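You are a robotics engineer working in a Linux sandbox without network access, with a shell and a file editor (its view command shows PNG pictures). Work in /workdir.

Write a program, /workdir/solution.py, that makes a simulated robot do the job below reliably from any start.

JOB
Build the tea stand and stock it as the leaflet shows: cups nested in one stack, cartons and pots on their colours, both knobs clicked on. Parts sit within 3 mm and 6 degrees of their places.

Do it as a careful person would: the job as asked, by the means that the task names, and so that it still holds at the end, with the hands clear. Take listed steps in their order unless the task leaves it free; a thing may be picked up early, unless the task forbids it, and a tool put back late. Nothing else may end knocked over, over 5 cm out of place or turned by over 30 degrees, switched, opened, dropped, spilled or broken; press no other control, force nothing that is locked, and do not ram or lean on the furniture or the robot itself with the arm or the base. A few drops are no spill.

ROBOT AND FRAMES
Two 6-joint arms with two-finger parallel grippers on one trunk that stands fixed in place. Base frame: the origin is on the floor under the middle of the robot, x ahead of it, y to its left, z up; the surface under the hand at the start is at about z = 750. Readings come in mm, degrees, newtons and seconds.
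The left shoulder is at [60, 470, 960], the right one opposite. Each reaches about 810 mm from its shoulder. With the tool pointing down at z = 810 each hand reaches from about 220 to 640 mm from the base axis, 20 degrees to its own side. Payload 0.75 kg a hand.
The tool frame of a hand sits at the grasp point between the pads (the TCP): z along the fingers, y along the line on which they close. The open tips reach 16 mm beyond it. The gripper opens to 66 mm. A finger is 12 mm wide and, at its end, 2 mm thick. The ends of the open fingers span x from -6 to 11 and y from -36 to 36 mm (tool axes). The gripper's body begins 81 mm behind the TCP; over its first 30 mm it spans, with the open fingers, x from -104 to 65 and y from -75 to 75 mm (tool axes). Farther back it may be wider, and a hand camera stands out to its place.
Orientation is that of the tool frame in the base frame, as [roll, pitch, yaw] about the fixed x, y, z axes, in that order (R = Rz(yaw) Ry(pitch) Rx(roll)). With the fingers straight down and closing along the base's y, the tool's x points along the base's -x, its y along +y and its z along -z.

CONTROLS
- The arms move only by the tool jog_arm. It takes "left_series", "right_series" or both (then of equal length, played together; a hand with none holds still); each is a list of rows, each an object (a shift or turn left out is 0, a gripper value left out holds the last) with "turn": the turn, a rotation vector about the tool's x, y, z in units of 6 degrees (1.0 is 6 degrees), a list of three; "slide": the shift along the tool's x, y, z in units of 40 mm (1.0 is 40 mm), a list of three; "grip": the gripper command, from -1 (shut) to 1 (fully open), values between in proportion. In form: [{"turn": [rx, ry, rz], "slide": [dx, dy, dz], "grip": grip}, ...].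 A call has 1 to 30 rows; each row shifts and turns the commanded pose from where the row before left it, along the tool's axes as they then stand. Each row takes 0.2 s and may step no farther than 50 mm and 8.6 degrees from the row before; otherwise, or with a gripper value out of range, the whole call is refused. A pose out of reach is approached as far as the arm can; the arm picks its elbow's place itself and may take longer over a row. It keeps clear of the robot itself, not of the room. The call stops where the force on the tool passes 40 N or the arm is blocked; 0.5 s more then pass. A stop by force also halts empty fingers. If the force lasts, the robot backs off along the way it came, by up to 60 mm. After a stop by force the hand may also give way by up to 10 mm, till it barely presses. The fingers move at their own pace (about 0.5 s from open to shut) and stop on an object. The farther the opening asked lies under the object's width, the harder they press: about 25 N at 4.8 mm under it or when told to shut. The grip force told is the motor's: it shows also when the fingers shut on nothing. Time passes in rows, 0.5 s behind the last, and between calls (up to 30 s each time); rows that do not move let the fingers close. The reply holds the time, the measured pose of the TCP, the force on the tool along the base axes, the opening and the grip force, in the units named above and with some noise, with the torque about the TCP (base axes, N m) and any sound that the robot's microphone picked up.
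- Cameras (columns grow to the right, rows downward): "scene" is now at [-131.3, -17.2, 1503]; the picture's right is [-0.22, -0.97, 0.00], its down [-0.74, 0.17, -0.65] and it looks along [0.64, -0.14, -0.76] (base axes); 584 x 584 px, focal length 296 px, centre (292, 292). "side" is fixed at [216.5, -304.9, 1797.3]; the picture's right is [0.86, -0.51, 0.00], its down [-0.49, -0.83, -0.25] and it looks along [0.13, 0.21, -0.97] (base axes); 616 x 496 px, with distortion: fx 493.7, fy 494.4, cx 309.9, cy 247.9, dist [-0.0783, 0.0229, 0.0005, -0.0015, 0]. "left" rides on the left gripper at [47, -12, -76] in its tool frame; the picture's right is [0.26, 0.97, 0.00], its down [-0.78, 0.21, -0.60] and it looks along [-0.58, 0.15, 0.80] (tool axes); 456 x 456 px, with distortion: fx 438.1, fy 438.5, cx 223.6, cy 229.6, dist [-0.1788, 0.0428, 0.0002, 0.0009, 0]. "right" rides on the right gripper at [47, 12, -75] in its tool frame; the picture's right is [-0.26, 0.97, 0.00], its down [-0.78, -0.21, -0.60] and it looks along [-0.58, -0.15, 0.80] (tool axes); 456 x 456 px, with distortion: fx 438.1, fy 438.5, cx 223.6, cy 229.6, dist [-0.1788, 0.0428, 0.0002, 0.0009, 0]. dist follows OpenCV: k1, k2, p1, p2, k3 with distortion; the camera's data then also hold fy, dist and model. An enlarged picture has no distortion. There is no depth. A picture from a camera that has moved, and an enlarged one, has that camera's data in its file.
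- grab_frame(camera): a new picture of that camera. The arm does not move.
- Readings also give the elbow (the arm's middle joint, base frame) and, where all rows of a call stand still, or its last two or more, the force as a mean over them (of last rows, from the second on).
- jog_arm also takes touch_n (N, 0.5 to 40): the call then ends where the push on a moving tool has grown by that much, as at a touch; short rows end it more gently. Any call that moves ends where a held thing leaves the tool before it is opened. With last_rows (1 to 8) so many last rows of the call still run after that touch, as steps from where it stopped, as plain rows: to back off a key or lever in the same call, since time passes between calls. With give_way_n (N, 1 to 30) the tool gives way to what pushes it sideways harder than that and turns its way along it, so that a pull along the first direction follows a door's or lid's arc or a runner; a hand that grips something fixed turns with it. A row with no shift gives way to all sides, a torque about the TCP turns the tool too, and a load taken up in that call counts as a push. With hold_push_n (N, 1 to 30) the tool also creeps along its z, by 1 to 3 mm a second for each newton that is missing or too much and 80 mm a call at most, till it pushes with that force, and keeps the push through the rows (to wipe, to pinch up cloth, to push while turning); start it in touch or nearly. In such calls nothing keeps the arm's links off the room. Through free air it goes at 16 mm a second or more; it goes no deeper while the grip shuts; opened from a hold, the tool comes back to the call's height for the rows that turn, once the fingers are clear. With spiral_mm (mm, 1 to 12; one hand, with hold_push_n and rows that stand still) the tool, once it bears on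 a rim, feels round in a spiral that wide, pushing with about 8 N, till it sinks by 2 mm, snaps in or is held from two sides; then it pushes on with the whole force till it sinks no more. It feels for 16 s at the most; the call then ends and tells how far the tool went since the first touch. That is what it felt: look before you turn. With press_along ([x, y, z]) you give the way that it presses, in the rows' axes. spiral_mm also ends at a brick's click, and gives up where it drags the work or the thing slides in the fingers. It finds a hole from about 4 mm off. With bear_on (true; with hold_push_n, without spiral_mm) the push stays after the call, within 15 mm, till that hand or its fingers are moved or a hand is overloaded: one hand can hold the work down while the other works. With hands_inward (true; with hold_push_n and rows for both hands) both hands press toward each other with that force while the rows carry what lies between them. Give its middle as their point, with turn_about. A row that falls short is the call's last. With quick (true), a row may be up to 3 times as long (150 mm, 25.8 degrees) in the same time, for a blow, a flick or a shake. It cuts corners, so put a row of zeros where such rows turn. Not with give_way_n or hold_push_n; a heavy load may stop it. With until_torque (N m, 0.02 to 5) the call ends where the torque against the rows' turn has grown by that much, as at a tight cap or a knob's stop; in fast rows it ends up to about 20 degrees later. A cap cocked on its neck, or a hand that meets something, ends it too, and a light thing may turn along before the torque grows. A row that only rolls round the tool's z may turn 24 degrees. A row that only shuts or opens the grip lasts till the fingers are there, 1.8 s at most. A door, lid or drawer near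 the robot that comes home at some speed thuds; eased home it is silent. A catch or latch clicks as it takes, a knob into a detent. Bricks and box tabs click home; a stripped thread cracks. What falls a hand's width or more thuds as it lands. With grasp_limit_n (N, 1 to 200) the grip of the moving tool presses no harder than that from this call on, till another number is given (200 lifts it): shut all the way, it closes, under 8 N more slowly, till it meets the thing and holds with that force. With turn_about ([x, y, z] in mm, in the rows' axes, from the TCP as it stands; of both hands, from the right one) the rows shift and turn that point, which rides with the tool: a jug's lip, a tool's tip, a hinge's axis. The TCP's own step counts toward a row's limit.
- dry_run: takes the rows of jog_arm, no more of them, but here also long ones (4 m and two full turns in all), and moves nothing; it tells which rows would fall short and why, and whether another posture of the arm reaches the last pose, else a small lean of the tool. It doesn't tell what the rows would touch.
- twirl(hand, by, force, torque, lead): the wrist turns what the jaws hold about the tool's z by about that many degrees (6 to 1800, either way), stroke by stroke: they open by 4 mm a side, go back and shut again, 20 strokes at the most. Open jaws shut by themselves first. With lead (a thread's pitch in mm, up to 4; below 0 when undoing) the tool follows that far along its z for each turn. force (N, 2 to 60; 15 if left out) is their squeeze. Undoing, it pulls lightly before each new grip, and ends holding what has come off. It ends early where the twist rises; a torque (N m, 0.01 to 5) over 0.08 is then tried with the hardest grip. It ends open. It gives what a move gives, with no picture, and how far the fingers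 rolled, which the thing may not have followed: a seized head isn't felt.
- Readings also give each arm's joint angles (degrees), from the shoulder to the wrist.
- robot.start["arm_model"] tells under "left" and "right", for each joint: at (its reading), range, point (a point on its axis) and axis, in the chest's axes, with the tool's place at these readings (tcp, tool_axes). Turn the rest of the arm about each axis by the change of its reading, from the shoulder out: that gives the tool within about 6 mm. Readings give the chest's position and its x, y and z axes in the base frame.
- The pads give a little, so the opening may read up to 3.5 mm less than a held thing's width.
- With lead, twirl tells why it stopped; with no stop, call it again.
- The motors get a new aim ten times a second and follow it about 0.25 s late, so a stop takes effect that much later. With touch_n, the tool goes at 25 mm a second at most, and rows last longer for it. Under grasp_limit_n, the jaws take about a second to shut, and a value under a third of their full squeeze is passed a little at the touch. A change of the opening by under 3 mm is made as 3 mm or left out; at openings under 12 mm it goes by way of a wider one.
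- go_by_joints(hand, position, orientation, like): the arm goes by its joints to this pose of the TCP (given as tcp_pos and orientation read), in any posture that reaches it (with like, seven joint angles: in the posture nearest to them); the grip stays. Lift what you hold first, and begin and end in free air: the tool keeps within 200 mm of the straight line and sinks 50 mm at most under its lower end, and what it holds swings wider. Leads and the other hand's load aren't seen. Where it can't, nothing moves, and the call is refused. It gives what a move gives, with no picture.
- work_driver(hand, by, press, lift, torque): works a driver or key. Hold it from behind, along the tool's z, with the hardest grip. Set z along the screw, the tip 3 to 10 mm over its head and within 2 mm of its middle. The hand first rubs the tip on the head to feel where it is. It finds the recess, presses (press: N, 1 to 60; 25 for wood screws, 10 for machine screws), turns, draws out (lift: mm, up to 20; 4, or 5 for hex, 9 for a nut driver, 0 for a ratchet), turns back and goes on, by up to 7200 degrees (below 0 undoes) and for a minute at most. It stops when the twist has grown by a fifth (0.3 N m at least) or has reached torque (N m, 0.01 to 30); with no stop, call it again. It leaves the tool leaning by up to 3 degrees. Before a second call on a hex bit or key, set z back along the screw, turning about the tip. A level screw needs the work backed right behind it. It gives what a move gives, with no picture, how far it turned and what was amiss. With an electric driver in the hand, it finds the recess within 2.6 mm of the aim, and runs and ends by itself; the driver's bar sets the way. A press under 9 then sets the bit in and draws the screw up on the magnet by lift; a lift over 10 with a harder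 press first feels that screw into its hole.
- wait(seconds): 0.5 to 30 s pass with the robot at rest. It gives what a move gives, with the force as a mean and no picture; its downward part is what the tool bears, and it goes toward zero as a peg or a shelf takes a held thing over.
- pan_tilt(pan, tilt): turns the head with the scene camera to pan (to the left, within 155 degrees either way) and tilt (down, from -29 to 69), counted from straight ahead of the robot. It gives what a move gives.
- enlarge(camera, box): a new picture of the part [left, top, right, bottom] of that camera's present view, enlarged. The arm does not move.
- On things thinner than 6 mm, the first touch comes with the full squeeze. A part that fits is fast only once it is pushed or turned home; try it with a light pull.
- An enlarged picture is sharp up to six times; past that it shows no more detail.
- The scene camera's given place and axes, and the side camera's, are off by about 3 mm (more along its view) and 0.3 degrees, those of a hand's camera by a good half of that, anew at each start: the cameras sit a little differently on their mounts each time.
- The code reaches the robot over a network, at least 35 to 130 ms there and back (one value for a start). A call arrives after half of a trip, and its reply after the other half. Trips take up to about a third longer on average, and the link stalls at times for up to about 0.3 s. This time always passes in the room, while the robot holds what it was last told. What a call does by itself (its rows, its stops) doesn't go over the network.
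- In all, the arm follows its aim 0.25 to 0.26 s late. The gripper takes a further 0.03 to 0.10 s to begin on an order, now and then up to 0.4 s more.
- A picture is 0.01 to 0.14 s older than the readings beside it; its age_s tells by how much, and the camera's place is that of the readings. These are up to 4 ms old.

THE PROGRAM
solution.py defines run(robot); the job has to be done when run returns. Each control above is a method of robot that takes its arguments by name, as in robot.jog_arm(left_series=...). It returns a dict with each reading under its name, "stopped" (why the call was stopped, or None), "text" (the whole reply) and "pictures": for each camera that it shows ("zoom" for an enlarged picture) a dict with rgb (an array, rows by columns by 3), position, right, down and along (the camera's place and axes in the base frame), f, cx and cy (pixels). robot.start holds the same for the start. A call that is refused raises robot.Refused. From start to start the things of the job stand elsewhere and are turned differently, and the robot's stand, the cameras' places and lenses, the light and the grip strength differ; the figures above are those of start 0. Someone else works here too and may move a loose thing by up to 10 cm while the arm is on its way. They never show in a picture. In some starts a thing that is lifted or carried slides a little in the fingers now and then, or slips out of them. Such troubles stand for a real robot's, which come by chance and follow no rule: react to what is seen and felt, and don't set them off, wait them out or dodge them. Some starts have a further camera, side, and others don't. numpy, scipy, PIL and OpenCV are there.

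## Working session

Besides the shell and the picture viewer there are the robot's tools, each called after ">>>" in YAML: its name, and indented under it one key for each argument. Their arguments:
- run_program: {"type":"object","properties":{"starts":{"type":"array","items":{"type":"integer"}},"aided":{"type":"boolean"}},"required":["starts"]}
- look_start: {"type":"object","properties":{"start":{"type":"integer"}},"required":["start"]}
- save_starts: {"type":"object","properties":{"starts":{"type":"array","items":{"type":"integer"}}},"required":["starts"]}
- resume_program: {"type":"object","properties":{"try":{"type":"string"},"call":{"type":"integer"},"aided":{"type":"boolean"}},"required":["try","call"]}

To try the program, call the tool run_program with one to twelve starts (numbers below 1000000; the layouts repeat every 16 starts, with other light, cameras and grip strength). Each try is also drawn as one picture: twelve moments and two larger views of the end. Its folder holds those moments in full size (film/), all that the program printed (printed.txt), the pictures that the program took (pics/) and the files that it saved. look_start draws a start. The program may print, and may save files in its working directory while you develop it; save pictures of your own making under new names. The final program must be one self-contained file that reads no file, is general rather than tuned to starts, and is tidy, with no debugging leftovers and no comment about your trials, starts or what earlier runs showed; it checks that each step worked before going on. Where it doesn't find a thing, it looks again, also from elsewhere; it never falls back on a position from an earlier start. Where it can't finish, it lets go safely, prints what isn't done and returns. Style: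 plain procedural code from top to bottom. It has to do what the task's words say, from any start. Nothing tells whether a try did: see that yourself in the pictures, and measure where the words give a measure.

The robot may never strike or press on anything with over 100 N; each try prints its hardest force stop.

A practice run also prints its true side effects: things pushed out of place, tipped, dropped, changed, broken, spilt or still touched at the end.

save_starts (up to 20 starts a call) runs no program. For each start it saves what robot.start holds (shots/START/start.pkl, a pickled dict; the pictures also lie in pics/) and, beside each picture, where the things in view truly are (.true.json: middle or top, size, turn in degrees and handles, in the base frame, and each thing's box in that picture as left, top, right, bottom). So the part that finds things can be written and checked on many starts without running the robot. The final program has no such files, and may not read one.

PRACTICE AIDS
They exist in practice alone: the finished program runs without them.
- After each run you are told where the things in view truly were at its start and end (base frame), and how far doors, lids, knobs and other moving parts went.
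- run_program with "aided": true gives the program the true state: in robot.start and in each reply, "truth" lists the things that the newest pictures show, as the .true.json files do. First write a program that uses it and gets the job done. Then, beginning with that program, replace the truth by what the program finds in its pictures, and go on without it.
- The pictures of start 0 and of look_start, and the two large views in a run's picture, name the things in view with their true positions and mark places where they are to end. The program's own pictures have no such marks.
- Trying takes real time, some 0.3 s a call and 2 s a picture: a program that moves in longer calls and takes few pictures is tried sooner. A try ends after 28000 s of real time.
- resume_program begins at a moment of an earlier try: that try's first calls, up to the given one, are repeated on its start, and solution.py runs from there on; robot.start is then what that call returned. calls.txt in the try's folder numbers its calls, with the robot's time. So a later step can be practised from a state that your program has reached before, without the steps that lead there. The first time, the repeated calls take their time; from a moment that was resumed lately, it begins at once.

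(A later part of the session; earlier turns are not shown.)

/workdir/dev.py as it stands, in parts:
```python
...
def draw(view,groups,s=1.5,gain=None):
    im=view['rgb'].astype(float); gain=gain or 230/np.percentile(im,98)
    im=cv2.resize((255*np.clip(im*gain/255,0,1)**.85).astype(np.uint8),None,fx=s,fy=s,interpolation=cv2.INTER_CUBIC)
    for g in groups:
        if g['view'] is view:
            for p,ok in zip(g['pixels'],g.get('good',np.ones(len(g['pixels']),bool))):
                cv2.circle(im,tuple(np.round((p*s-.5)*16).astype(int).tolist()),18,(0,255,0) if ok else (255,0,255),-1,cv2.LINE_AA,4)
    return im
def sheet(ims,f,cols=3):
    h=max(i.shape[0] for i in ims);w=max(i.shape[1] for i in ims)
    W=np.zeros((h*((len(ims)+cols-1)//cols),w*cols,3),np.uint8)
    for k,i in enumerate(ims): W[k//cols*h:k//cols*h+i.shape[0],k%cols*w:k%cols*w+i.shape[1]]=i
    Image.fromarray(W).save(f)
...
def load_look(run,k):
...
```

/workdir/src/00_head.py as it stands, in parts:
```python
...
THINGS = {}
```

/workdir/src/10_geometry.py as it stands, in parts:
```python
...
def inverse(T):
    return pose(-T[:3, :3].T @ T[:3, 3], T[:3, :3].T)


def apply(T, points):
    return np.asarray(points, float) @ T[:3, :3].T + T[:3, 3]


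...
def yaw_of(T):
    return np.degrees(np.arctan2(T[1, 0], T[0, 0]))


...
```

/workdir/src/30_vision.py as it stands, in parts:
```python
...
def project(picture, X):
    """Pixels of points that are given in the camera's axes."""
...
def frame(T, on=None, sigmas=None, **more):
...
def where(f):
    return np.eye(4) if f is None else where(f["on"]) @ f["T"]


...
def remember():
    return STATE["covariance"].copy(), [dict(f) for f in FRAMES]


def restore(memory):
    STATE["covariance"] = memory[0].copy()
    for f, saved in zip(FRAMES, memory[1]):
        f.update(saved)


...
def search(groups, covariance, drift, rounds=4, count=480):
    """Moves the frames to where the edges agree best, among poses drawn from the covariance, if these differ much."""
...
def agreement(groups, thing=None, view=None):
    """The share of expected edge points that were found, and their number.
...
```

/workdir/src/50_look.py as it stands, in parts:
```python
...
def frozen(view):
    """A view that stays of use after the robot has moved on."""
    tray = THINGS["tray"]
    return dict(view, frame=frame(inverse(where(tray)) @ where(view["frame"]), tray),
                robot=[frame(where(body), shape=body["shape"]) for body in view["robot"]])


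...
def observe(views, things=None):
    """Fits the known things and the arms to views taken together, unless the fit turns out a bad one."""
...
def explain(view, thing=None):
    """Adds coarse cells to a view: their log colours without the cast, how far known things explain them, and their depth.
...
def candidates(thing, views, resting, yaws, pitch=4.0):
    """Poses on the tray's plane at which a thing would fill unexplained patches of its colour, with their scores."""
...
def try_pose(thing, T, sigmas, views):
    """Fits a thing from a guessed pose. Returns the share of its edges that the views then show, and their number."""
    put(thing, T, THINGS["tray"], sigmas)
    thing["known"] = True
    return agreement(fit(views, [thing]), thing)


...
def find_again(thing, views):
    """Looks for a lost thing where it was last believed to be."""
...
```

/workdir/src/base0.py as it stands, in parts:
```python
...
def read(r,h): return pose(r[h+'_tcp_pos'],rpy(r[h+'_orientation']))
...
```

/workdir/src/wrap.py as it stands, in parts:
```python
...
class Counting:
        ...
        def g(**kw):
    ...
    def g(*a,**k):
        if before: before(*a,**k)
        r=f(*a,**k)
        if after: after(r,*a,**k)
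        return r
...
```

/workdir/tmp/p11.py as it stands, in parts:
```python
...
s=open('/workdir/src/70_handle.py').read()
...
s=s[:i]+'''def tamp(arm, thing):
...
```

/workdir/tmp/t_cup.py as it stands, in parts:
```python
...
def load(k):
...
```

View /workdir/tmp/a.jpg

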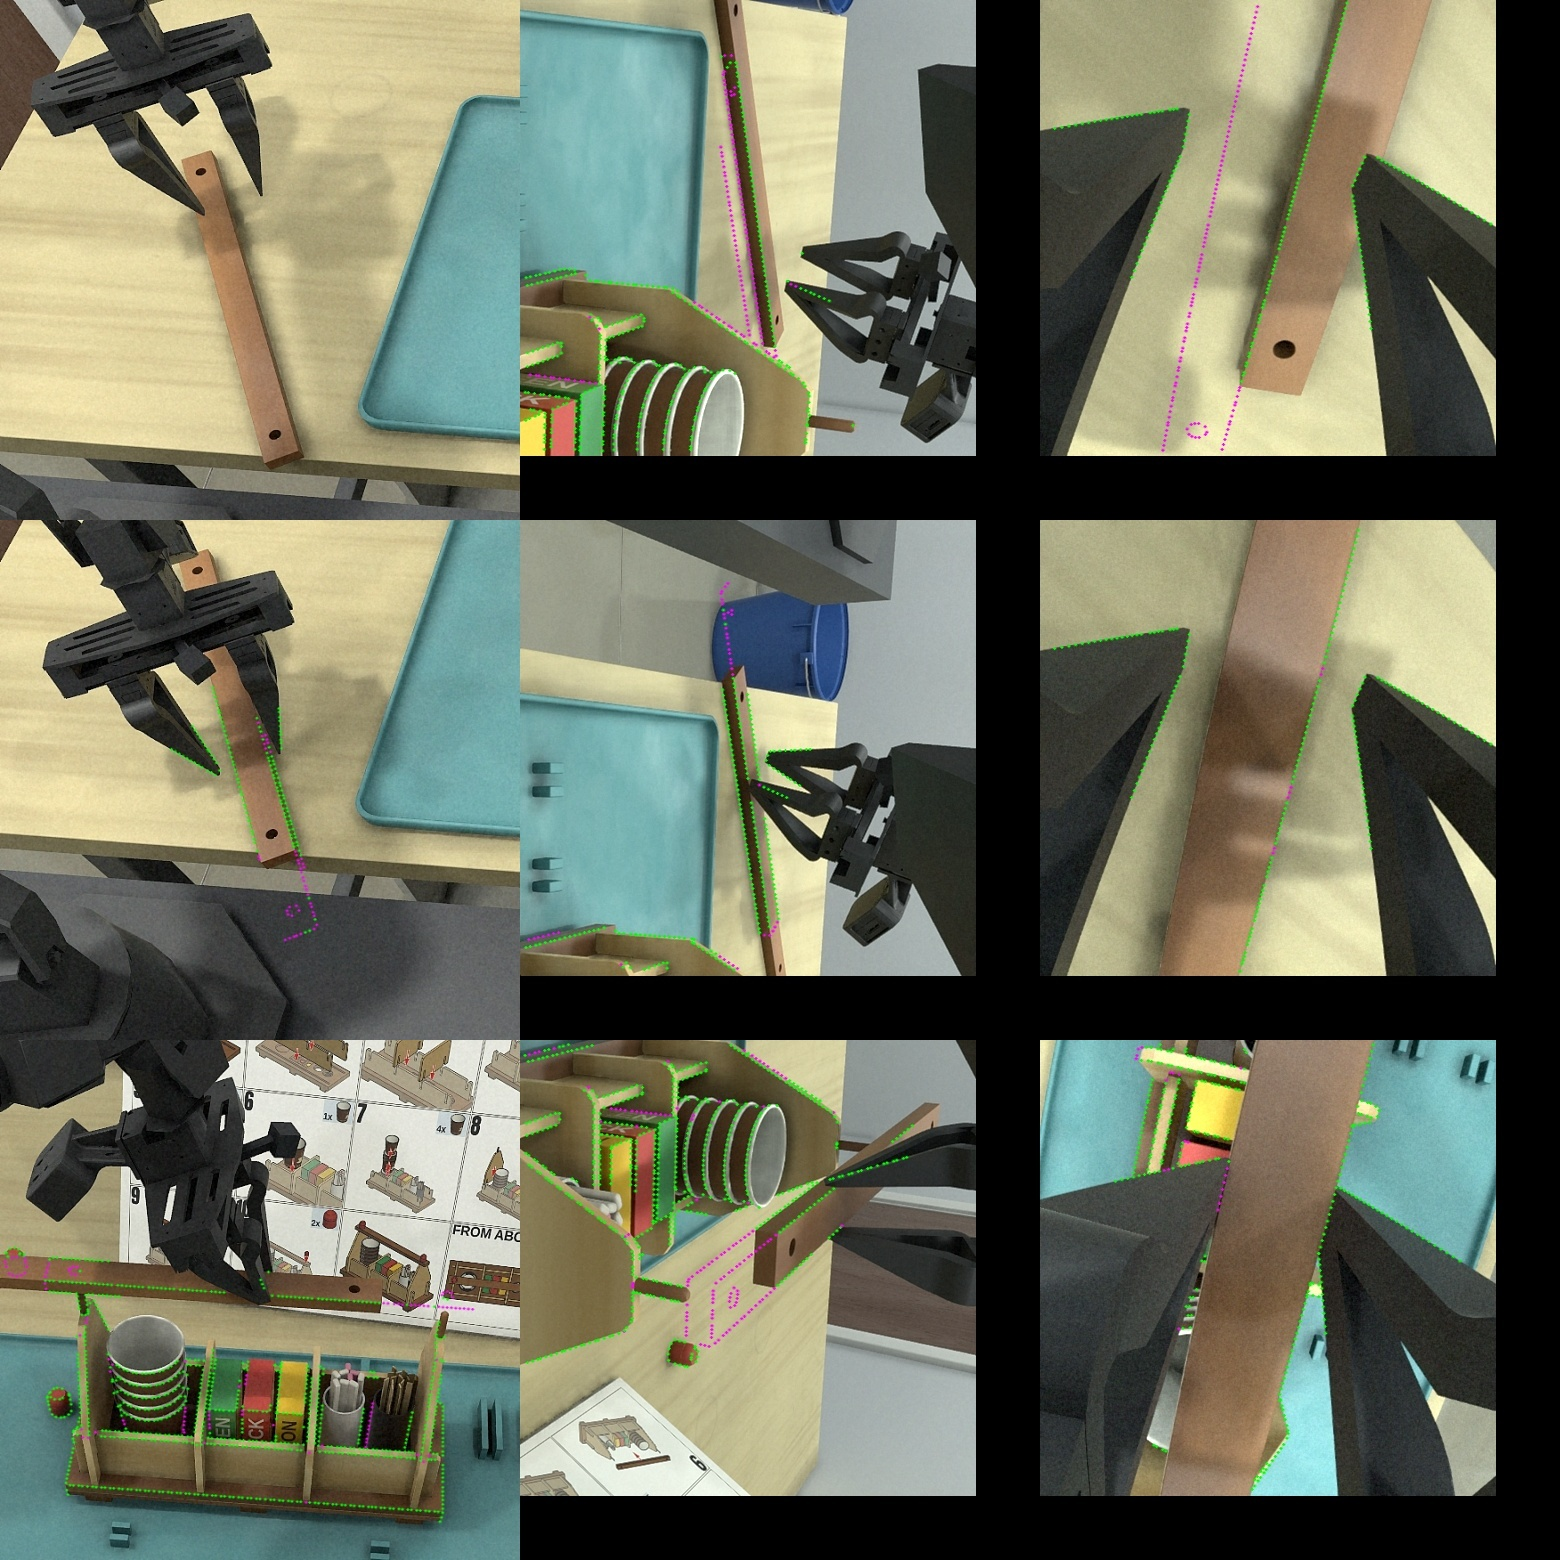

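```bash
cd /workdir; export OMP_NUM_THREADS=1 OPENBLAS_NUM_THREADS=1; cat > tmp/t_find.py <<'EOF'
exec(open('/workdir/dev.py').read())
import re
def search_views(run,call):
    "the frozen views of the search that ended at this call"
    L=open('runs/%s/log.txt'%run).read()
    ls=[(int(c),int(k),t) for c,k,t in re.findall(r'\[(\d+) t\d+ c\d+\] look (\d+) (.*)',L) if int(c)<=call]
    last=ls[-1][1]; ks=[k for c,k,t in ls[-9:-1] if not t.startswith('s')]
    out=[]
    for k in ks+[last]:
        V=load_look(run,k)
        if observe(V): out+=[(inverse(where(THINGS['tray']))@where(v['frame']),frozen(v)) for v in V]
    views=[]
    for T,v in out:
        v['frame']=frame(T,THINGS['tray']); views.append(v)
    return views
if __name__=='__main__':
  for call in (1458,1486,1606,1709):
    views=search_views('049_start72',call); rail=THINGS['rail']; print(call,rail['known'],where(rail)[:3,3],yaw_of(where(rail)))
    m=remember(); find_again(rail,views); print(' again',rail['known'],where(rail)[:3,3]); restore(m)
    for v in views: explain(v)
    for score,T in candidates(rail,views,np.eye(4),np.arange(0,180,12))[:4]:
        m=remember(); t0=time.process_time(); r=try_pose(rail,T,(5,5,.5,.2,.2,8),views); print('  ',round(score,2),T[:3,3],round(yaw_of(T)),r,where(rail)[:3,3],round(yaw_of(where(rail)),1),round(time.process_time()-t0,2)); restore(m)
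EOF
python tmp/t_find.py; . tmp/fn.sh; brief 049_start67 1380 1480 170 | grep -vE 'lower|look 1.. [lr]0'
```

```text
1458 False [430.2  533.29 749.53] 29.885524681732218
 again False [430.2  533.29 749.53]
   0.15 [326.96 497.18 749.87] 29 (np.float64(0.5518356794014779), 209) [331.59 504.23 749.39] 29.9 0.43
1486 False [430.16 533.26 749.4 ] 29.888626608110965
 again False [430.16 533.26 749.4 ]
   0.15 [326.92 497.16 749.72] 29 (np.float64(0.719777727814762), 221) [328.79 502.74 749.13] 29.9 0.46
1606 False [318.38 498.37 749.99] 29.71519431835853
 again True [319.74 499.3  749.33]
   0.15 [322.54 497.33 749.82] 29 (np.float64(0.6307940935871599), 207) [327.8  503.97 749.35] 29.7 0.18
1709 False [319.04 500.65 749.82] -149.27126717432813
 again True [320.34 501.72 749.26]
   0.13 [318.36 497.57 749.72] 29 (np.float64(0.5813549069847656), 204) [324.04 503.98 749.37] 30.8 0.17
[1382] ENTER (0, 0) [1.45 0.94 1.12 0.42 -1.35 0.48]
[1386] look 157 s0.84 l0.81 r0.82 corr 0.3 slip [-2.1 0.1 -0.2 0.1 1.2 -0.1] 0.85[45, 58, 68] at [-1. 0.45 0.49 0.39 -0.18 0.24] 
[1386] SEAT True
[1386] release [-1. 0.45 0.49 0.39 -0.18 0.24]
[1392] look 158 s0.85 l0.82 r0.86 corr 0.1 
[1392] AFTER True [-0.88 -0.2 -0.63 -0.05 0.35 0.14]
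[1392] CARRY True
[1392] SITS second panel True [-0.88 -0.2 -0.63 -0.05 0.35 0.14]
[1392] FILL 15 panel True
[1393] CHECKPOINT 16
[1393] relay rail left cost 7.6 at [0. 0. 10.] w24 along [0. -0. -1.] RELAY [-405. 40. -5.]
[1393] PLAN rail rail left cost 7.6 at [0. 0. 10.] w24 along [0. -0. -1.] RELAY [-405. 40. -5.]
[1403] look 160 s0.97 r0.94 l0.73 corr 0.3 
[1412] look 161 s0.96 r0.94 l0.77 corr 0.3 
[1417] grasp off [-0.1 0.6 -1.1] w 23.0
[1421] look 162 s0.99 r0.94 l0.97 corr 0.3 slip [-0.1 0.1 -0.1 -0.2 -0.6 -0.2] 0.98[112, 146, 150] at 
[1421] PICK rail True 23.0
[1427] look 163 s0.99 r0.90 l0.96 corr 0.9 slip [-0.1 0.1 0. -0.2 0.2 -0. ] 0.98[136, 142, 145] at [0.79 -2.33 34.92 -1.05 -0.15 0.11] 
[1435] ENTER (0, 0) [0.71 -1.36 -0.37 0.2 0.14 -0.25]
[1439] look 164 s1.00 r0.91 l0.72 corr 0.3 slip [-0.3 -0. -0.4 0.2 -0.2 0.2] 0.84[136, 90, 95] at [0.26 -1.65 -0.8 0.35 0.05 -0.1 ] 
[1439] SEAT True
[1439] release [0.26 -1.65 -0.8 0.35 0.05 -0.1 ]
[1445] look 165 s1.00 r0.91 l0.75 corr 0.0 
[1445] AFTER True [-0.53 -1.5 -0.45 -0.07 -0.06 -0.18]
[1445] CARRY True
[1445] PLAN rail rail left cost 3.0 at [20. 0. 10.] w24 along [-0.38 -0. -0.92]
[1452] look 166 s0.99 r0.89 l1.00 corr 0.3 
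[1461] look 167 s0.99 r0.89 l0.83 corr 0.1 
[1465] grasp off [-0.2 -0.1 -0.5] w 23.0
[1470] look 168 s0.97 r0.91 l0.98 corr 0.2 slip [-0.3 0.1 -0.1 -0.2 -0.4 -0.1] 0.99[148, 152, 136] at 
[1470] PICK rail True 23.0
[1476] look 169 s0.91 r0.91 l0.90 corr 0.4 slip [-0.2 -0.1 0.6 0. -0. -0. ] 0.98[142, 81, 56] at [0.49 -5.35 56.59 -0.31 0.13 0.19] 
```

```bash
cd /workdir; export OMP_NUM_THREADS=1 OPENBLAS_NUM_THREADS=1; cat > tmp/t_pick.py <<'EOF'
exec(open('/workdir/dev.py').read())
import re,collections
R=collections.defaultdict(list)
for run in sys.argv[1:]:
    L=open('runs/%s/log.txt'%run).read().split('\n'); ls=[]; name=None
    for l in L:
        m=re.search(r'PLAN \w+ (.*?) (left|right) cost',l)
        if m: name=m.group(1); ls=[]
        m=re.search(r'\] look (\d+) s',l)
        if m: ls.append(int(m.group(1)))
        m=re.search(r'grasp off|PICK .* False',l)
        if m and name:
            for k in ls[-2:]:
                try: V=load_look(run,k)
                except Exception as e: continue
                if len(V)<2: continue
                G=observe(V); t=THINGS[name]; g=[g for g in G if g['thing'] is t]
                if not g: continue
                good,endw=(np.concatenate([x[key] for x in g]) for key in ('good','endwise'))
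                R[t['kind']].append((run,k,round(good.mean(),2),round(endw@good,1),round(endw.sum(),1)))
            name=None
pickle.dump(dict(R),open('tmp/pick_%s.pkl'%sys.argv[1],'wb'))
EOF
(python tmp/t_pick.py 049_start72 049_start66 049_start70 049_start71 049_start78 049_start76 & python tmp/t_pick.py 049_start64 049_start67 049_start68 049_start69 049_start75 049_start65; wait); python - <<'EOF'
import pickle,glob,collections,numpy as np
R=collections.defaultdict(list)
for f in glob.glob('/workdir/tmp/pick_*.pkl'):
    for k,v in pickle.load(open(f,'rb')).items(): R[k]+=v
for k,v in R.items():
    a=np.array([x[2:] for x in v]); e=(a[:,1]+1.5)/(a[:,2]+1.5)
    print(k,len(v),'share',np.percentile(a[:,0],[0,2,10,50]).round(2),'end',np.percentile(e,[0,2,10,50]).round(2),'endsum',np.percentile(a[:,2],[0,10,50]).round())
    print('    ',[(x[0][9:],x[1],float(x[2]),float(x[3]),float(x[4])) for x,ee in zip(v,e) if x[2]<.65 or ee<.55])
EOF
```

```text
wall 48 share [0.91 0.91 0.92 0.94] end [0.64 0.64 0.7  0.73] endsum [48. 55. 62.]
     []
divider 57 share [0.71 0.72 0.76 0.87] end [0.44 0.47 0.59 0.77] endsum [20. 35. 46.]
     [('71', 42, 0.87, 26.7, 52.5), ('71', 43, 0.76, 23.4, 52.2), ('67', 35, 0.86, 22.7, 45.2), ('75', 52, 0.85, 18.8, 44.2)]
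green 30 share [0.83 0.85 0.87 0.96] end [0.8  0.84 0.89 0.96] endsum [25. 34. 53.]
     []
red 26 share [0.85 0.86 0.88 0.98] end [0.95 0.95 0.96 0.98] endsum [28. 48. 70.]
     []
yellow 24 share [0.93 0.93 0.96 0.99] end [0.87 0.89 0.96 0.98] endsum [54. 60. 84.]
     []
white 27 share [0.37 0.57 0.75 0.92] end [0.59 0.64 0.71 0.93] endsum [24. 34. 50.]
     [('66', 71, 0.37, 23.5, 40.6)]
black 26 share [0.45 0.53 0.87 0.94] end [0.47 0.54 0.81 0.93] endsum [33. 40. 75.]
     [('78', 86, 0.61, 20.0, 34.1), ('78', 87, 0.45, 23.3, 51.2)]
cup 125 share [0.19 0.86 0.92 0.97] end [0.24 0.86 0.94 0.98] endsum [ 4. 58. 89.]
     [('75', 133, 0.19, 21.6, 94.2)]
panel 64 share [0.63 0.66 0.71 0.84] end [0.65 0.67 0.7  0.82] endsum [ 83.  95. 111.]
     [('72', 137, 0.63, 66.6, 98.8)]
rail 34 share [0.39 0.64 0.81 0.89] end [0.17 0.18 0.23 1.  ] endsum [ 6. 11. 16.]
     [('72', 162, 0.39, 0.7, 6.3), ('72', 183, 0.86, 2.0, 11.0), ('72', 184, 0.81, 1.4, 11.0), ('72', 195, 0.83, 3.4, 18.9), ('72', 196, 0.81, 0.9, 11.0), ('72', 207, 0.86, 2.7, 11.0), ('72', 208, 0.82, 2.5, 11.3), ('72', 216, 0.82, 2.9, 12.6), ('72', 217, 0.82, 1.0, 13.2), ('72', 228, 0.83, 1.1, 12.5)]
knob 62 share [0.48 0.62 0.86 0.95] end [0.39 0.51 0.84 0.95] endsum [ 4. 13. 44.]
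     [('66', 162, 0.61, 3.2, 7.8), ('78', 175, 0.67, 11.9, 24.9), ('76', 215, 0.48, 19.0, 51.0)]
```

```bash
cd /workdir; for k in 66 70 71 78 72 67 69 75; do grep -E 'SITS .* False' runs/049_start$k/log.txt | sed -e 's/ t[0-9]* c[0-9]*\]/]/' -e 's/  */ /g' -e "s/^/$k /"; done; . tmp/fn.sh; tail -28 runs/049_start70/log.txt | sed -e 's/ t[0-9]* c[0-9]*\]/]/' -e 's/  */ /g' | cut -c1-220; for k in 66 70 71 78 72 76 64 67 68 69 75 65; do grep -E 'PICK .* False|SEAT False|SETBACK|TRAVEL FAILED|STOP|SOUND|MOVED|SLIDE|base \[' runs/049_start$k/log.txt | sed -e 's/ t[0-9]* c[0-9]*\]/]/' -e 's/  */ /g' -e "s/^/$k /" | grep -v 'heard: snap' | cut -c1-170 | head -12; done
```

```text
66 [1574] SITS cup 1 False [ 1.29 -1.22 1.19 -0.84 -0.63 -0.01]
70 [1654] SITS near wall False [-1.78 3.24 0.1 3.23 -0.04 -0.12]
71 [1618] SITS cup 1 False [-1.12 -0.8 1.99 -0.88 0.76 0.01]
78 [773] SITS black pot False [-3.77 0.09 8.53 1.32 6.63 -0.08]
78 [1654] SITS cup 4 False [ 1.46 0.55 0.92 0.09 -0.71 -0.01]
78 [1654] SITS cup 2 False [ 1.62 0.73 1.58 0.16 -0.69 -0.02]
72 [1723] SITS cup 5 False [-1.53 0.43 1.27 -0.03 1.16 -0. ]
67 [1706] SITS cup 1 False [-0.59 0.41 0.99 0.49 0.93 -0.01]
69 [1697] SITS cup 3 False [ 0.75 0.21 1.47 0.21 0.12 -0. ]
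75 [1847] SITS cup 1 False [-0.84 0.56 0.86 0.57 0.89 -0.02]
[1646] look 196 s0.87 r0.82 l0.81 corr 0.2 
[1646] AFTER True [ 1.54 0.45 0.39 -0.28 0.11 -0. ]
[1646] CARRY True
[1646] FILL 18 knob True
[1647] CHECKPOINT 19
[1649] jog l 1 d [-1.2 -0.5 -7.6] mv [-1.4 0.5 1.6] off [-1.4 0.5 -1.4] w 65.7 g 0.1 s 2.1 F [-8 5 -3] 
[1650] jog l 26 d [-132.2 258.9 58.9] mv [-127.5 256.4 59. ] off [ 1.7 -1.7 -0.8] w 65.7 g 0.0 s 2.7 F [9 0 1] 
[1651] look 197 l0.91 corr 0.2 
[1654] look 198 s0.91 l0.85 r0.90 corr 0.2 
[1654] SITS far wall True [-1.28 -1.12 -0.18 -0.94 0.01 -0.11]
[1654] SITS near wall False [-1.78 3.24 0.1 3.23 -0.04 -0.12]
[1654] SITS first divider True [ 0.54 -0.4 0.05 -0.32 0.05 -0.06]
[1654] SITS second divider True [ 0.83 -0.01 0.06 -0.05 0.18 -0. ]
[1654] SITS green carton True [-0.44 -0.2 0.05 0.29 -0.15 -0.3 ]
[1654] SITS red carton True [ 0.14 -0.23 0.16 -0.21 -0.26 0.38]
[1654] SITS yellow carton True [-0.42 -0.58 -0.06 0.06 -0.09 -0.36]
[1654] SITS white pot True [-0.54 1.08 0.22 0.22 0.09 -0.01]
[1654] SITS black pot True [ 0.73 -1.22 -0.04 0.14 -0.15 -0. ]
[1654] SITS cup 4 True [-0.19 0.54 0.08 0.71 0.77 -0.03]
[1654] SITS cup 2 True [-0.77 -0.8 -0.04 -0.91 0.56 0. ]
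[1654] SITS cup 1 True [-0.52 -1.14 0.83 -0.9 0.05 -0. ]
[1654] SITS cup 3 True [0. 1.07 0.78 0.75 0.36 0.01]
[1654] SITS cup 5 True [-0.4 0.36 1.3 0.65 0.28 -0. ]
[1654] SITS first panel True [-0.33 0.38 -0.43 -0.16 0.64 0.13]
[1654] SITS second panel True [-0.73 -0.13 -0.15 -0.07 0.43 0.1 ]
[1654] SITS rail True [0.57 0.3 0.15 0.17 0.06 0.05]
[1654] SITS knob 1 True [ 0.86 1.19 0.54 0.12 -0.17 0. ]
[1654] SITS knob 2 True [ 1.68 0.53 0.45 -0.38 0.11 -0. ]
66 [6] look 1 s0.92 s0.93 s0.90 base [ 1.4 2.5 -0. 0. 0. -0. ] 
66 [16] look 2 l0.94 corr 6.3 base [ 0.3 2.4 -0. 0. -0. -0.1] 
66 [24] look 3 r0.91 corr 9.1 base [-2.3 1. -0. 0. -0. 0.1] 
66 [619] PICK white pot False 51.7
66 [1280] look 152 s0.90 l0.89 r0.80 corr 0.1 SLIDE [-2.5 -0.3 -0.6 -0.1 1.2 -0.1] 0.88[67, 75, 66] at [ 0.06 0.57 -0.6 0.38 0.35 0.22] 
70 [6] look 1 s0.89 s0.90 s0.90 base [-0.4 -1.1 0. 0. -0. 0.2] 
70 [765] MOVED ['cup 2']
70 [767] PICK cup 5 False 19.9
71 [6] look 1 s0.91 s0.92 s0.88 base [-1.3 0.9 0. -0. -0. -0.1] 
71 [16] look 2 l0.93 corr 10.9 base [ 0.3 -1.1 -0. 0. -0. 0. ] 
71 [24] look 3 r0.90 corr 10.5 base [ 0.1 2.1 -0. 0. 0. 0.1] 
78 [6] look 1 s0.93 s0.93 s0.88 base [ 2. -0.4 -0. 0. 0. 0.2] 
78 [16] look 2 l0.93 corr 6.4 base [ 0.5 1.4 -0. 0. 0. -0.1] 
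78 [24] look 3 r0.90 corr 6.0 base [-0.4 1.4 -0. 0. -0. 0.1] 
72 [6] look 1 s0.94 s0.94 s0.88 base [ 0.9 3.4 -0. 0. 0. -0.1] 
72 [16] look 2 l0.96 corr 9.9 base [ 2.7 0.4 -0. 0. 0. -0.1] 
72 [1205] look 139 s0.93 l0.87 r0.78 corr 1.3 SLIDE [-2. -0.3 -1.6 -0.2 1. -0.1] 0.81[108, 56, 28] at [-0.37 -1.35 43.39 -0.44 1.13 0.12] 
72 [1410] look 159 s0.95 l0.86 r0.82 corr 0.1 SLIDE [-2.5 -0.6 -0.5 -0.2 1.1 -0.1] 0.86[36, 78, 56] at [-0.49 -0.05 -0.51 0.22 0.12 0.19] 
72 [1429] PICK rail False 41.7
72 [1543] look 188 s0.76 r0.76 l0.85 corr 0.3 SLIDE [ 1.9 0.4 -0.6 0.1 -3.5 -0.1] 0.19[35, 22, 12] at [ 2.76 1.49 -1.7 -1.13 -3.16 -0.05] POOR [('rail', (0.19), 356), ('b
72 [1543] SEAT False
72 [1546] look 191 s0.75 r0.73 l0.78 corr 0.1 SLIDE [ 1.2 0.3 -0.5 0. -3.7 -0.4] 0.14[22, 15, 14] at [ 1.67 1.76 -1.38 -1.15 -3.38 -0.24] POOR [('rail', (0.14), 360), ('b
72 [1546] SETBACK
72 [1576] PICK rail False 42.0
72 [1636] SEAT False
72 [1679] PICK rail False 42.0
76 [6] look 1 s0.90 s0.90 s0.85 base [ 0.7 -5.6 0. 0. 0. 0.2] 
76 [24] look 3 r0.88 corr 6.6 base [-0.5 -1.4 -0. 0. -0. 0.1] 
76 [1627] look 187 s0.91 l0.90 r0.92 corr 0.3 SLIDE [-2.7 0.1 -0.4 0.2 1.5 -0.2] 0.89[51, 60, 60] at [-0.73 -0.48 -0.16 0.46 0.4 0.15] 
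64 [6] look 1 s0.93 s0.91 s0.86 base [ 1. 2.1 0. -0. 0. 0.1] 
64 [161] look 26 s0.95 l0.87 r0.95 corr 0.9 SLIDE [ 1.6 -0.1 2.3 0.2 -1.3 0.2] 0.72[135, 26, 63] at [ 0.68 -0.63 2.95 0.59 -1.29 0.05] 
67 [6] look 1 s0.94 s0.94 s0.87 base [-1. -0.3 -0. 0. -0. -0.1] 
67 [25] look 3 r0.92 corr 7.8 base [ 1.2 0.1 -0. 0. -0. -0.1] 
67 [290] look 40 s0.96 l0.49 r0.82 corr 0.1 slip [-0.7 -0. 0.1 0. 0.5 -0.1] 0.88[95, 16, 39] at [-1.5 0.43 0.58 -0.24 0.22 -0.12] base [-0.2 -1.3 -0. -0. -0. -0.9] POOR [
67 [296] look 41 s0.93 l0.79 r0.99 corr 0.5 base [ 0.4 1.2 -0. 0. -0. 0.9] 
67 [1180] look 137 s0.93 l0.81 r0.81 corr 0.7 SLIDE [ 1.1 -1.3 2.2 -0.6 -0.3 0.1] 0.82[116, 49, 32] at [ 1.62 -4.26 44.05 -0.36 0.38 0. ] POOR [('red carton', (0.45), 20)
67 [1209] look 139 s0.92 l0.84 r0.89 corr 0.1 SLIDE [-1.4 2.2 -0.7 1.1 0.6 0.4] 0.85[104, 54, 50] at [-0.05 -0.16 0.3 0.51 -0.05 0.11] 
68 [16] look 2 l0.92 corr 7.0 base [ 1.1 -0.1 -0.1 0. 0. -0.1] 
68 [28] look 4 s0.95 l0.93 r0.92 corr 1.2 base [-1.2 -0. -0.1 0. 0. 0.1] 
69 [7] look 1 s0.88 s0.94 s0.88 base [-0.6 4.4 0. -0. 0. -0.1] 
69 [78] look 16 s0.98 l0.97 r0.82 corr 0.4 SLIDE [ 0.2 1.1 1.1 8.1 0.9 -0.1] 0.99[175, 69, 89] at 
75 [6] look 1 s0.93 s0.93 s0.88 base [ 0.5 8.2 -0. -0. -0. -0.4] 
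75 [16] look 2 l0.94 corr 9.4 base [-1.9 1.3 -0. 0. 0. 0. ] 
75 [25] look 3 r0.89 corr 9.7 base [ 0.4 1.3 -0. 0. -0. 0. ] 
75 [28] look 4 s0.95 l0.93 r0.88 corr 1.6 base [-1.6 0.3 0. 0. -0. 0.1] 
75 [577] look 70 s0.92 l0.88 r0.74 corr 0.3 SLIDE [-0.2 3.9 0.4 3. 0.1 0. ] 0.75[20, 62, 53] at [ 0.56 1.82 7.08 3.69 0.07 -0.02] 
75 [582] look 71 s0.93 l0.87 r0.74 corr 0.8 slip [ 0.1 1.5 0. 1. -0.1 -0.1] 0.66[16, 63, 51] at [ -0.02 1.9 102.74 4.08 0.07 0.1 ] base [ 0.6 -0.9 0. -0. -0. 0. ] 
75 [616] look 73 s0.41 l0.48 r0.60 corr 0.2 SLIDE [-0.2 4.5 0.5 3.4 0.2 -0.2] 0.78[20, 61, 78] at [-1.98 4.3 7.54 3.5 0.15 -0.34] base [ 0.3 3.4 0. -0. 0. -0.2] POOR [('b
75 [621] SEAT False
75 [748] look 90 s0.88 l0.88 r0.84 corr 0.6 SLIDE [ 0.8 0.6 -3.7 0.7 -0.2 -0.1] 0.63[52, 32, 58] at 
75 [1151] PICK cup 2 False 20.7
65 [6] look 1 s0.91 s0.89 s0.81 base [-1. -0.5 0. -0. -0. -0.2] 
65 [25] look 3 r0.90 corr 5.5 base [-1.4 2.2 -0. 0. 0. 0.1] 
65 [28] look 4 s0.95 l0.94 r0.90 corr 1.4 base [ 1.1 -0.1 -0. 0. -0. -0. ] 
65 [82] look 16 s0.97 l0.97 r0.92 corr 0.5 SLIDE [ 0.2 -3.1 1.4 -0.1 -0.2 -1.1] 0.98[218, 110, 198] at 
65 [465] look 56 s0.94 l0.84 r0.78 corr 0.6 base [ 0. -1. -0. 0.1 -0. 0.1] 
65 [719] look 83 s0.00 l0.90 r0.84 corr 0.2 slip [-0.1 0. -0.1 -0. -0. 0.1] 0.79[0, 57, 55] at [-3.55 -1.5 16.8 0.51 1.39 0.29] base [ 1.4 -1.9 -0. 0. -0. 0.6] 
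65 [1547] look 168 s0.84 l0.90 r0.81 corr 0.4 SLIDE [-3.2 -0.4 -0.3 -0.1 1.6 -0.2] 0.79[24, 87, 42] at [-0.37 0.02 -0.1 0.01 -0.05 -0.27] 
```

```bash
cd /workdir; . tmp/fn.sh; brief 049_start78 698 785 200; pics 049_78:735 049_78:752 049_78:767 049_78:773 049_66:618 049_75:577
```

```text
[703] look 78 s0.96 l0.95 r0.92 corr 0.4 
[712] look 79 s0.97 l0.93 r0.93 corr 0.2 
[719] grasp off [-0.4 -0.9 -0. ] w 32.5
[723] look 80 s0.96 l0.90 r0.89 corr 0.2 slip [-0.2 0.2 0.4 0.1 -0.1 -0. ] 0.91[37, 60, 48] at 
[723] PICK black pot True 32.5
[729] look 81 s0.92 l0.91 r0.89 corr 1.1 slip [0.3 0.4 0.4 0.3 -0.2 -0. ] 0.78[38, 28, 32] at [-2.29 3.5 134.62 0.73 0.11 0.03] 
[735] lower 103.2 True [0.4 -0.09 103.31 -0.11 -0.23 0.1 ]
[742] lower 17.0 True [-0.37 0.65 17.06 0.21 -0.03 0.1 ]
[745] look 82 s0.90 l0.93 r0.85 corr 0.5 slip [-0.2 -0.1 -0. -0.1 0. -0. ] 0.60[9, 9, 31] at [-0.41 0.55 17.58 0.18 0.01 0.2 ] 
[756] lower 10.5 True [0.22 -0.77 8.28 0.08 0.07 0.06]
[760] lower 3.5 True [-0.19 -0.97 2.98 -0.03 0.15 -0.15]
[763] lower -1.0 False [-0.18 -0.56 1.11 0.06 0.24 -0.18]
[763] ENTER (0, 0) [-0.18 -0.56 1.11 0.06 0.24 -0.18]
[767] look 83 s0.91 l0.92 r0.76 corr 0.3 slip [1.8 -0. 0. -0.1 -1.1 0. ] 0.70[15, 6, 28] at [1.29 -0.44 1.15 -0.09 -0.78 -0.19] 
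[767] SEAT True
[767] release [1.29 -0.44 1.15 -0.09 -0.78 -0.19]
[773] look 84 s0.92 l0.92 r0.89 corr 0.2 
[773] look 85 s0.90 l0.91 r0.89 corr 0.2 
[773] AFTER True [-3.77 0.09 8.53 1.32 6.63 -0.08]
[773] CARRY True
[773] SITS black pot False [-3.77 0.09 8.53 1.32 6.63 -0.08]
[773] PLAN black black pot right cost 0.6 at [0. 0. 56.] w34 along [0.15 0.32 -0.94]
[780] look 86 s0.90 l0.94 r0.92 corr 0.5 
```

View /workdir/tmp/a.jpg

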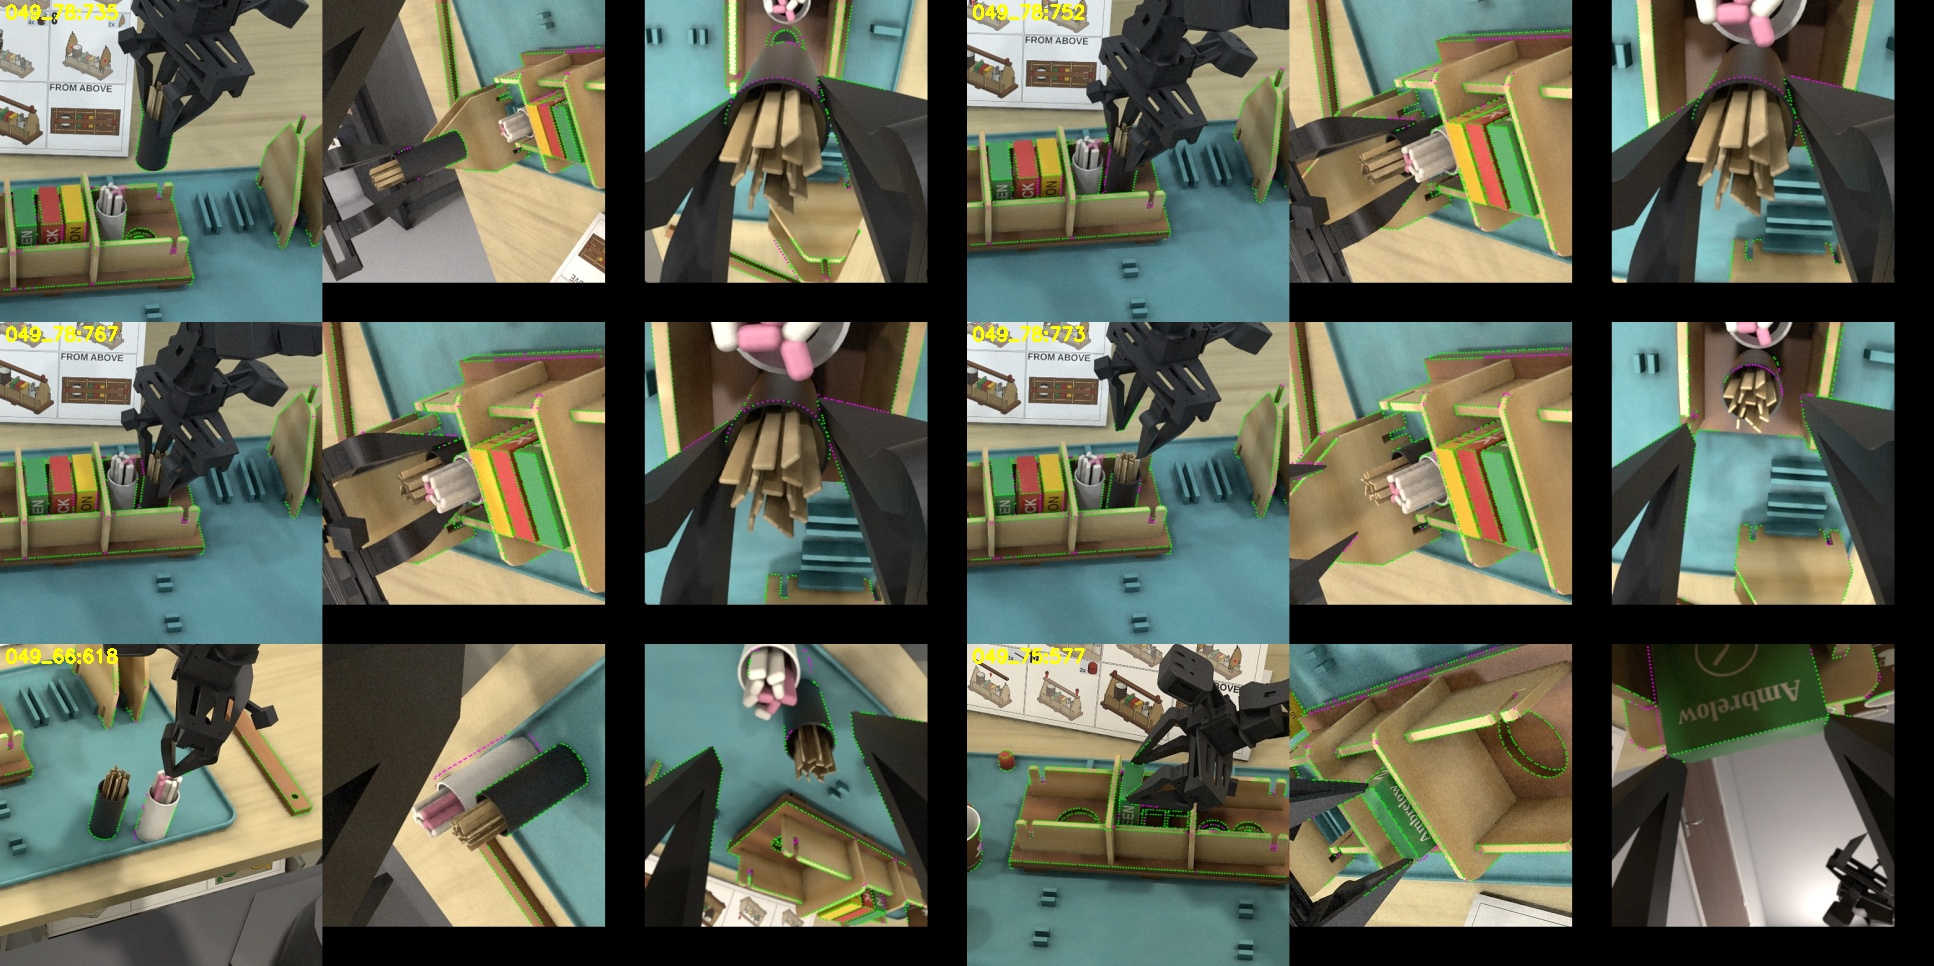

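```bash
cd /workdir; . tmp/fn.sh; brief 049_start78 779 860 200; export OMP_NUM_THREADS=1; python - <<'EOF'
exec(open('/workdir/dev.py').read())
ims=[]
for k in (84,92):
    V=load_look('049_start78',k); G=observe(V); t=THINGS['black pot']; print(agreement(G,t),[agreement(G,t,v) for v in V])
    for v in V:
        c=project(v,apply(inverse(where(v['frame']))@where(t),[(0,0,50)]))[0]; r=v['f']*70/norm(where(v['frame'])[:3,3]-where(t)[:3,3])
        s=250/r; im=draw(v,[g for g in G if g['thing'] is t],s); im=cv2.getRectSubPix(im,(500,500),tuple(c*s)); ims.append(im)
sheet(ims,'/workdir/tmp/a.jpg')
EOF
```

```text
[780] look 86 s0.90 l0.94 r0.92 corr 0.5 
[789] look 87 s0.89 l0.92 r0.85 corr 0.3 POOR [('black pot', (0.45), 93)]
[797] grasp off [-0.6 -0.6 -1.9] w 32.5
[803] look 88 s0.90 l0.90 corr 0.3 
[803] look 89 s0.89 l0.88 r0.75 corr 0.8 slip [0.1 -0.1 0. -0. 0.3 0. ] 0.43[24, 7, 43] at POOR [('black pot', (0.43), 174)]
[803] look 90 s0.91 l0.92 r0.86 corr 0.8 slip [0.1 0.2 -0.3 0.1 -0.3 0. ] 0.81[30, 25, 79] at 
[803] PICK black pot True 32.5
[809] look 91 s0.92 l0.90 r0.89 corr 0.7 slip [-0.4 -0.2 -0.3 -0.1 0.3 -0. ] 0.81[36, 23, 67] at [2.52 -1.17 134.28 -0.33 -0.15 -0.02] 
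[814] lower 103.2 True [0.48 0.18 102.98 -0.15 0.25 0.09]
[821] lower 17.0 True [0.81 0.31 17.51 -0.01 0.26 0.19]
[824] look 92 s0.91 l0.92 r0.77 corr 0.9 slip [0. 0. 0.2 0. -0.1 0. ] 0.72[23, 5, 68] at [0.53 0.1 16.8 -0.01 0.27 0.1 ] 
[836] lower 10.5 True [-0.74 0.71 7.04 0.14 0.32 0.02]
[839] lower 3.5 True [0.13 -0.58 3.4 -0.34 0.19 0.06]
[841] lower -1.0 False [1.83 -1.09 2.57 -0.41 -0.11 -0.18]
[841] ENTER (0, 0) [1.83 -1.09 2.57 -0.41 -0.11 -0.18]
[845] look 93 s0.92 l0.91 r0.69 corr 0.3 slip [-1. -0.1 0. -0.1 0.4 -0. ] 0.58[20, 3, 49] at [1.08 -1.24 2.83 -0.5 0.15 -0.11] 
[845] SEAT True
[845] release [1.08 -1.24 2.83 -0.5 0.15 -0.11]
[851] look 94 s0.91 l0.94 r0.90 corr 0.4 
[851] AFTER True [0.44 -0.37 -0.04 0.13 0.15 -0. ]
[851] CARRY True
[851] SITS black pot True [0.44 -0.37 -0.04 0.13 0.15 -0. ]
[851] FILL 8 black True
[852] CHECKPOINT 09
[852] PLAN cup cup 5 left cost 0.2 at [0. 29. 58.] w2 along [0.09 -0.15 -0.98]
[856] look 95 r0.94 corr 0.5 
(np.float64(0.5471698113207547), 29) [(np.float64(0.8181818181818182), 18), (np.float64(1.0), 8), (np.float64(0.13043478260869565), 3)]
(np.float64(0.7293233082706767), 97) [(np.float64(1.0), 23), (np.float64(1.0), 5), (np.float64(0.6571428571428571), 69)]
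```

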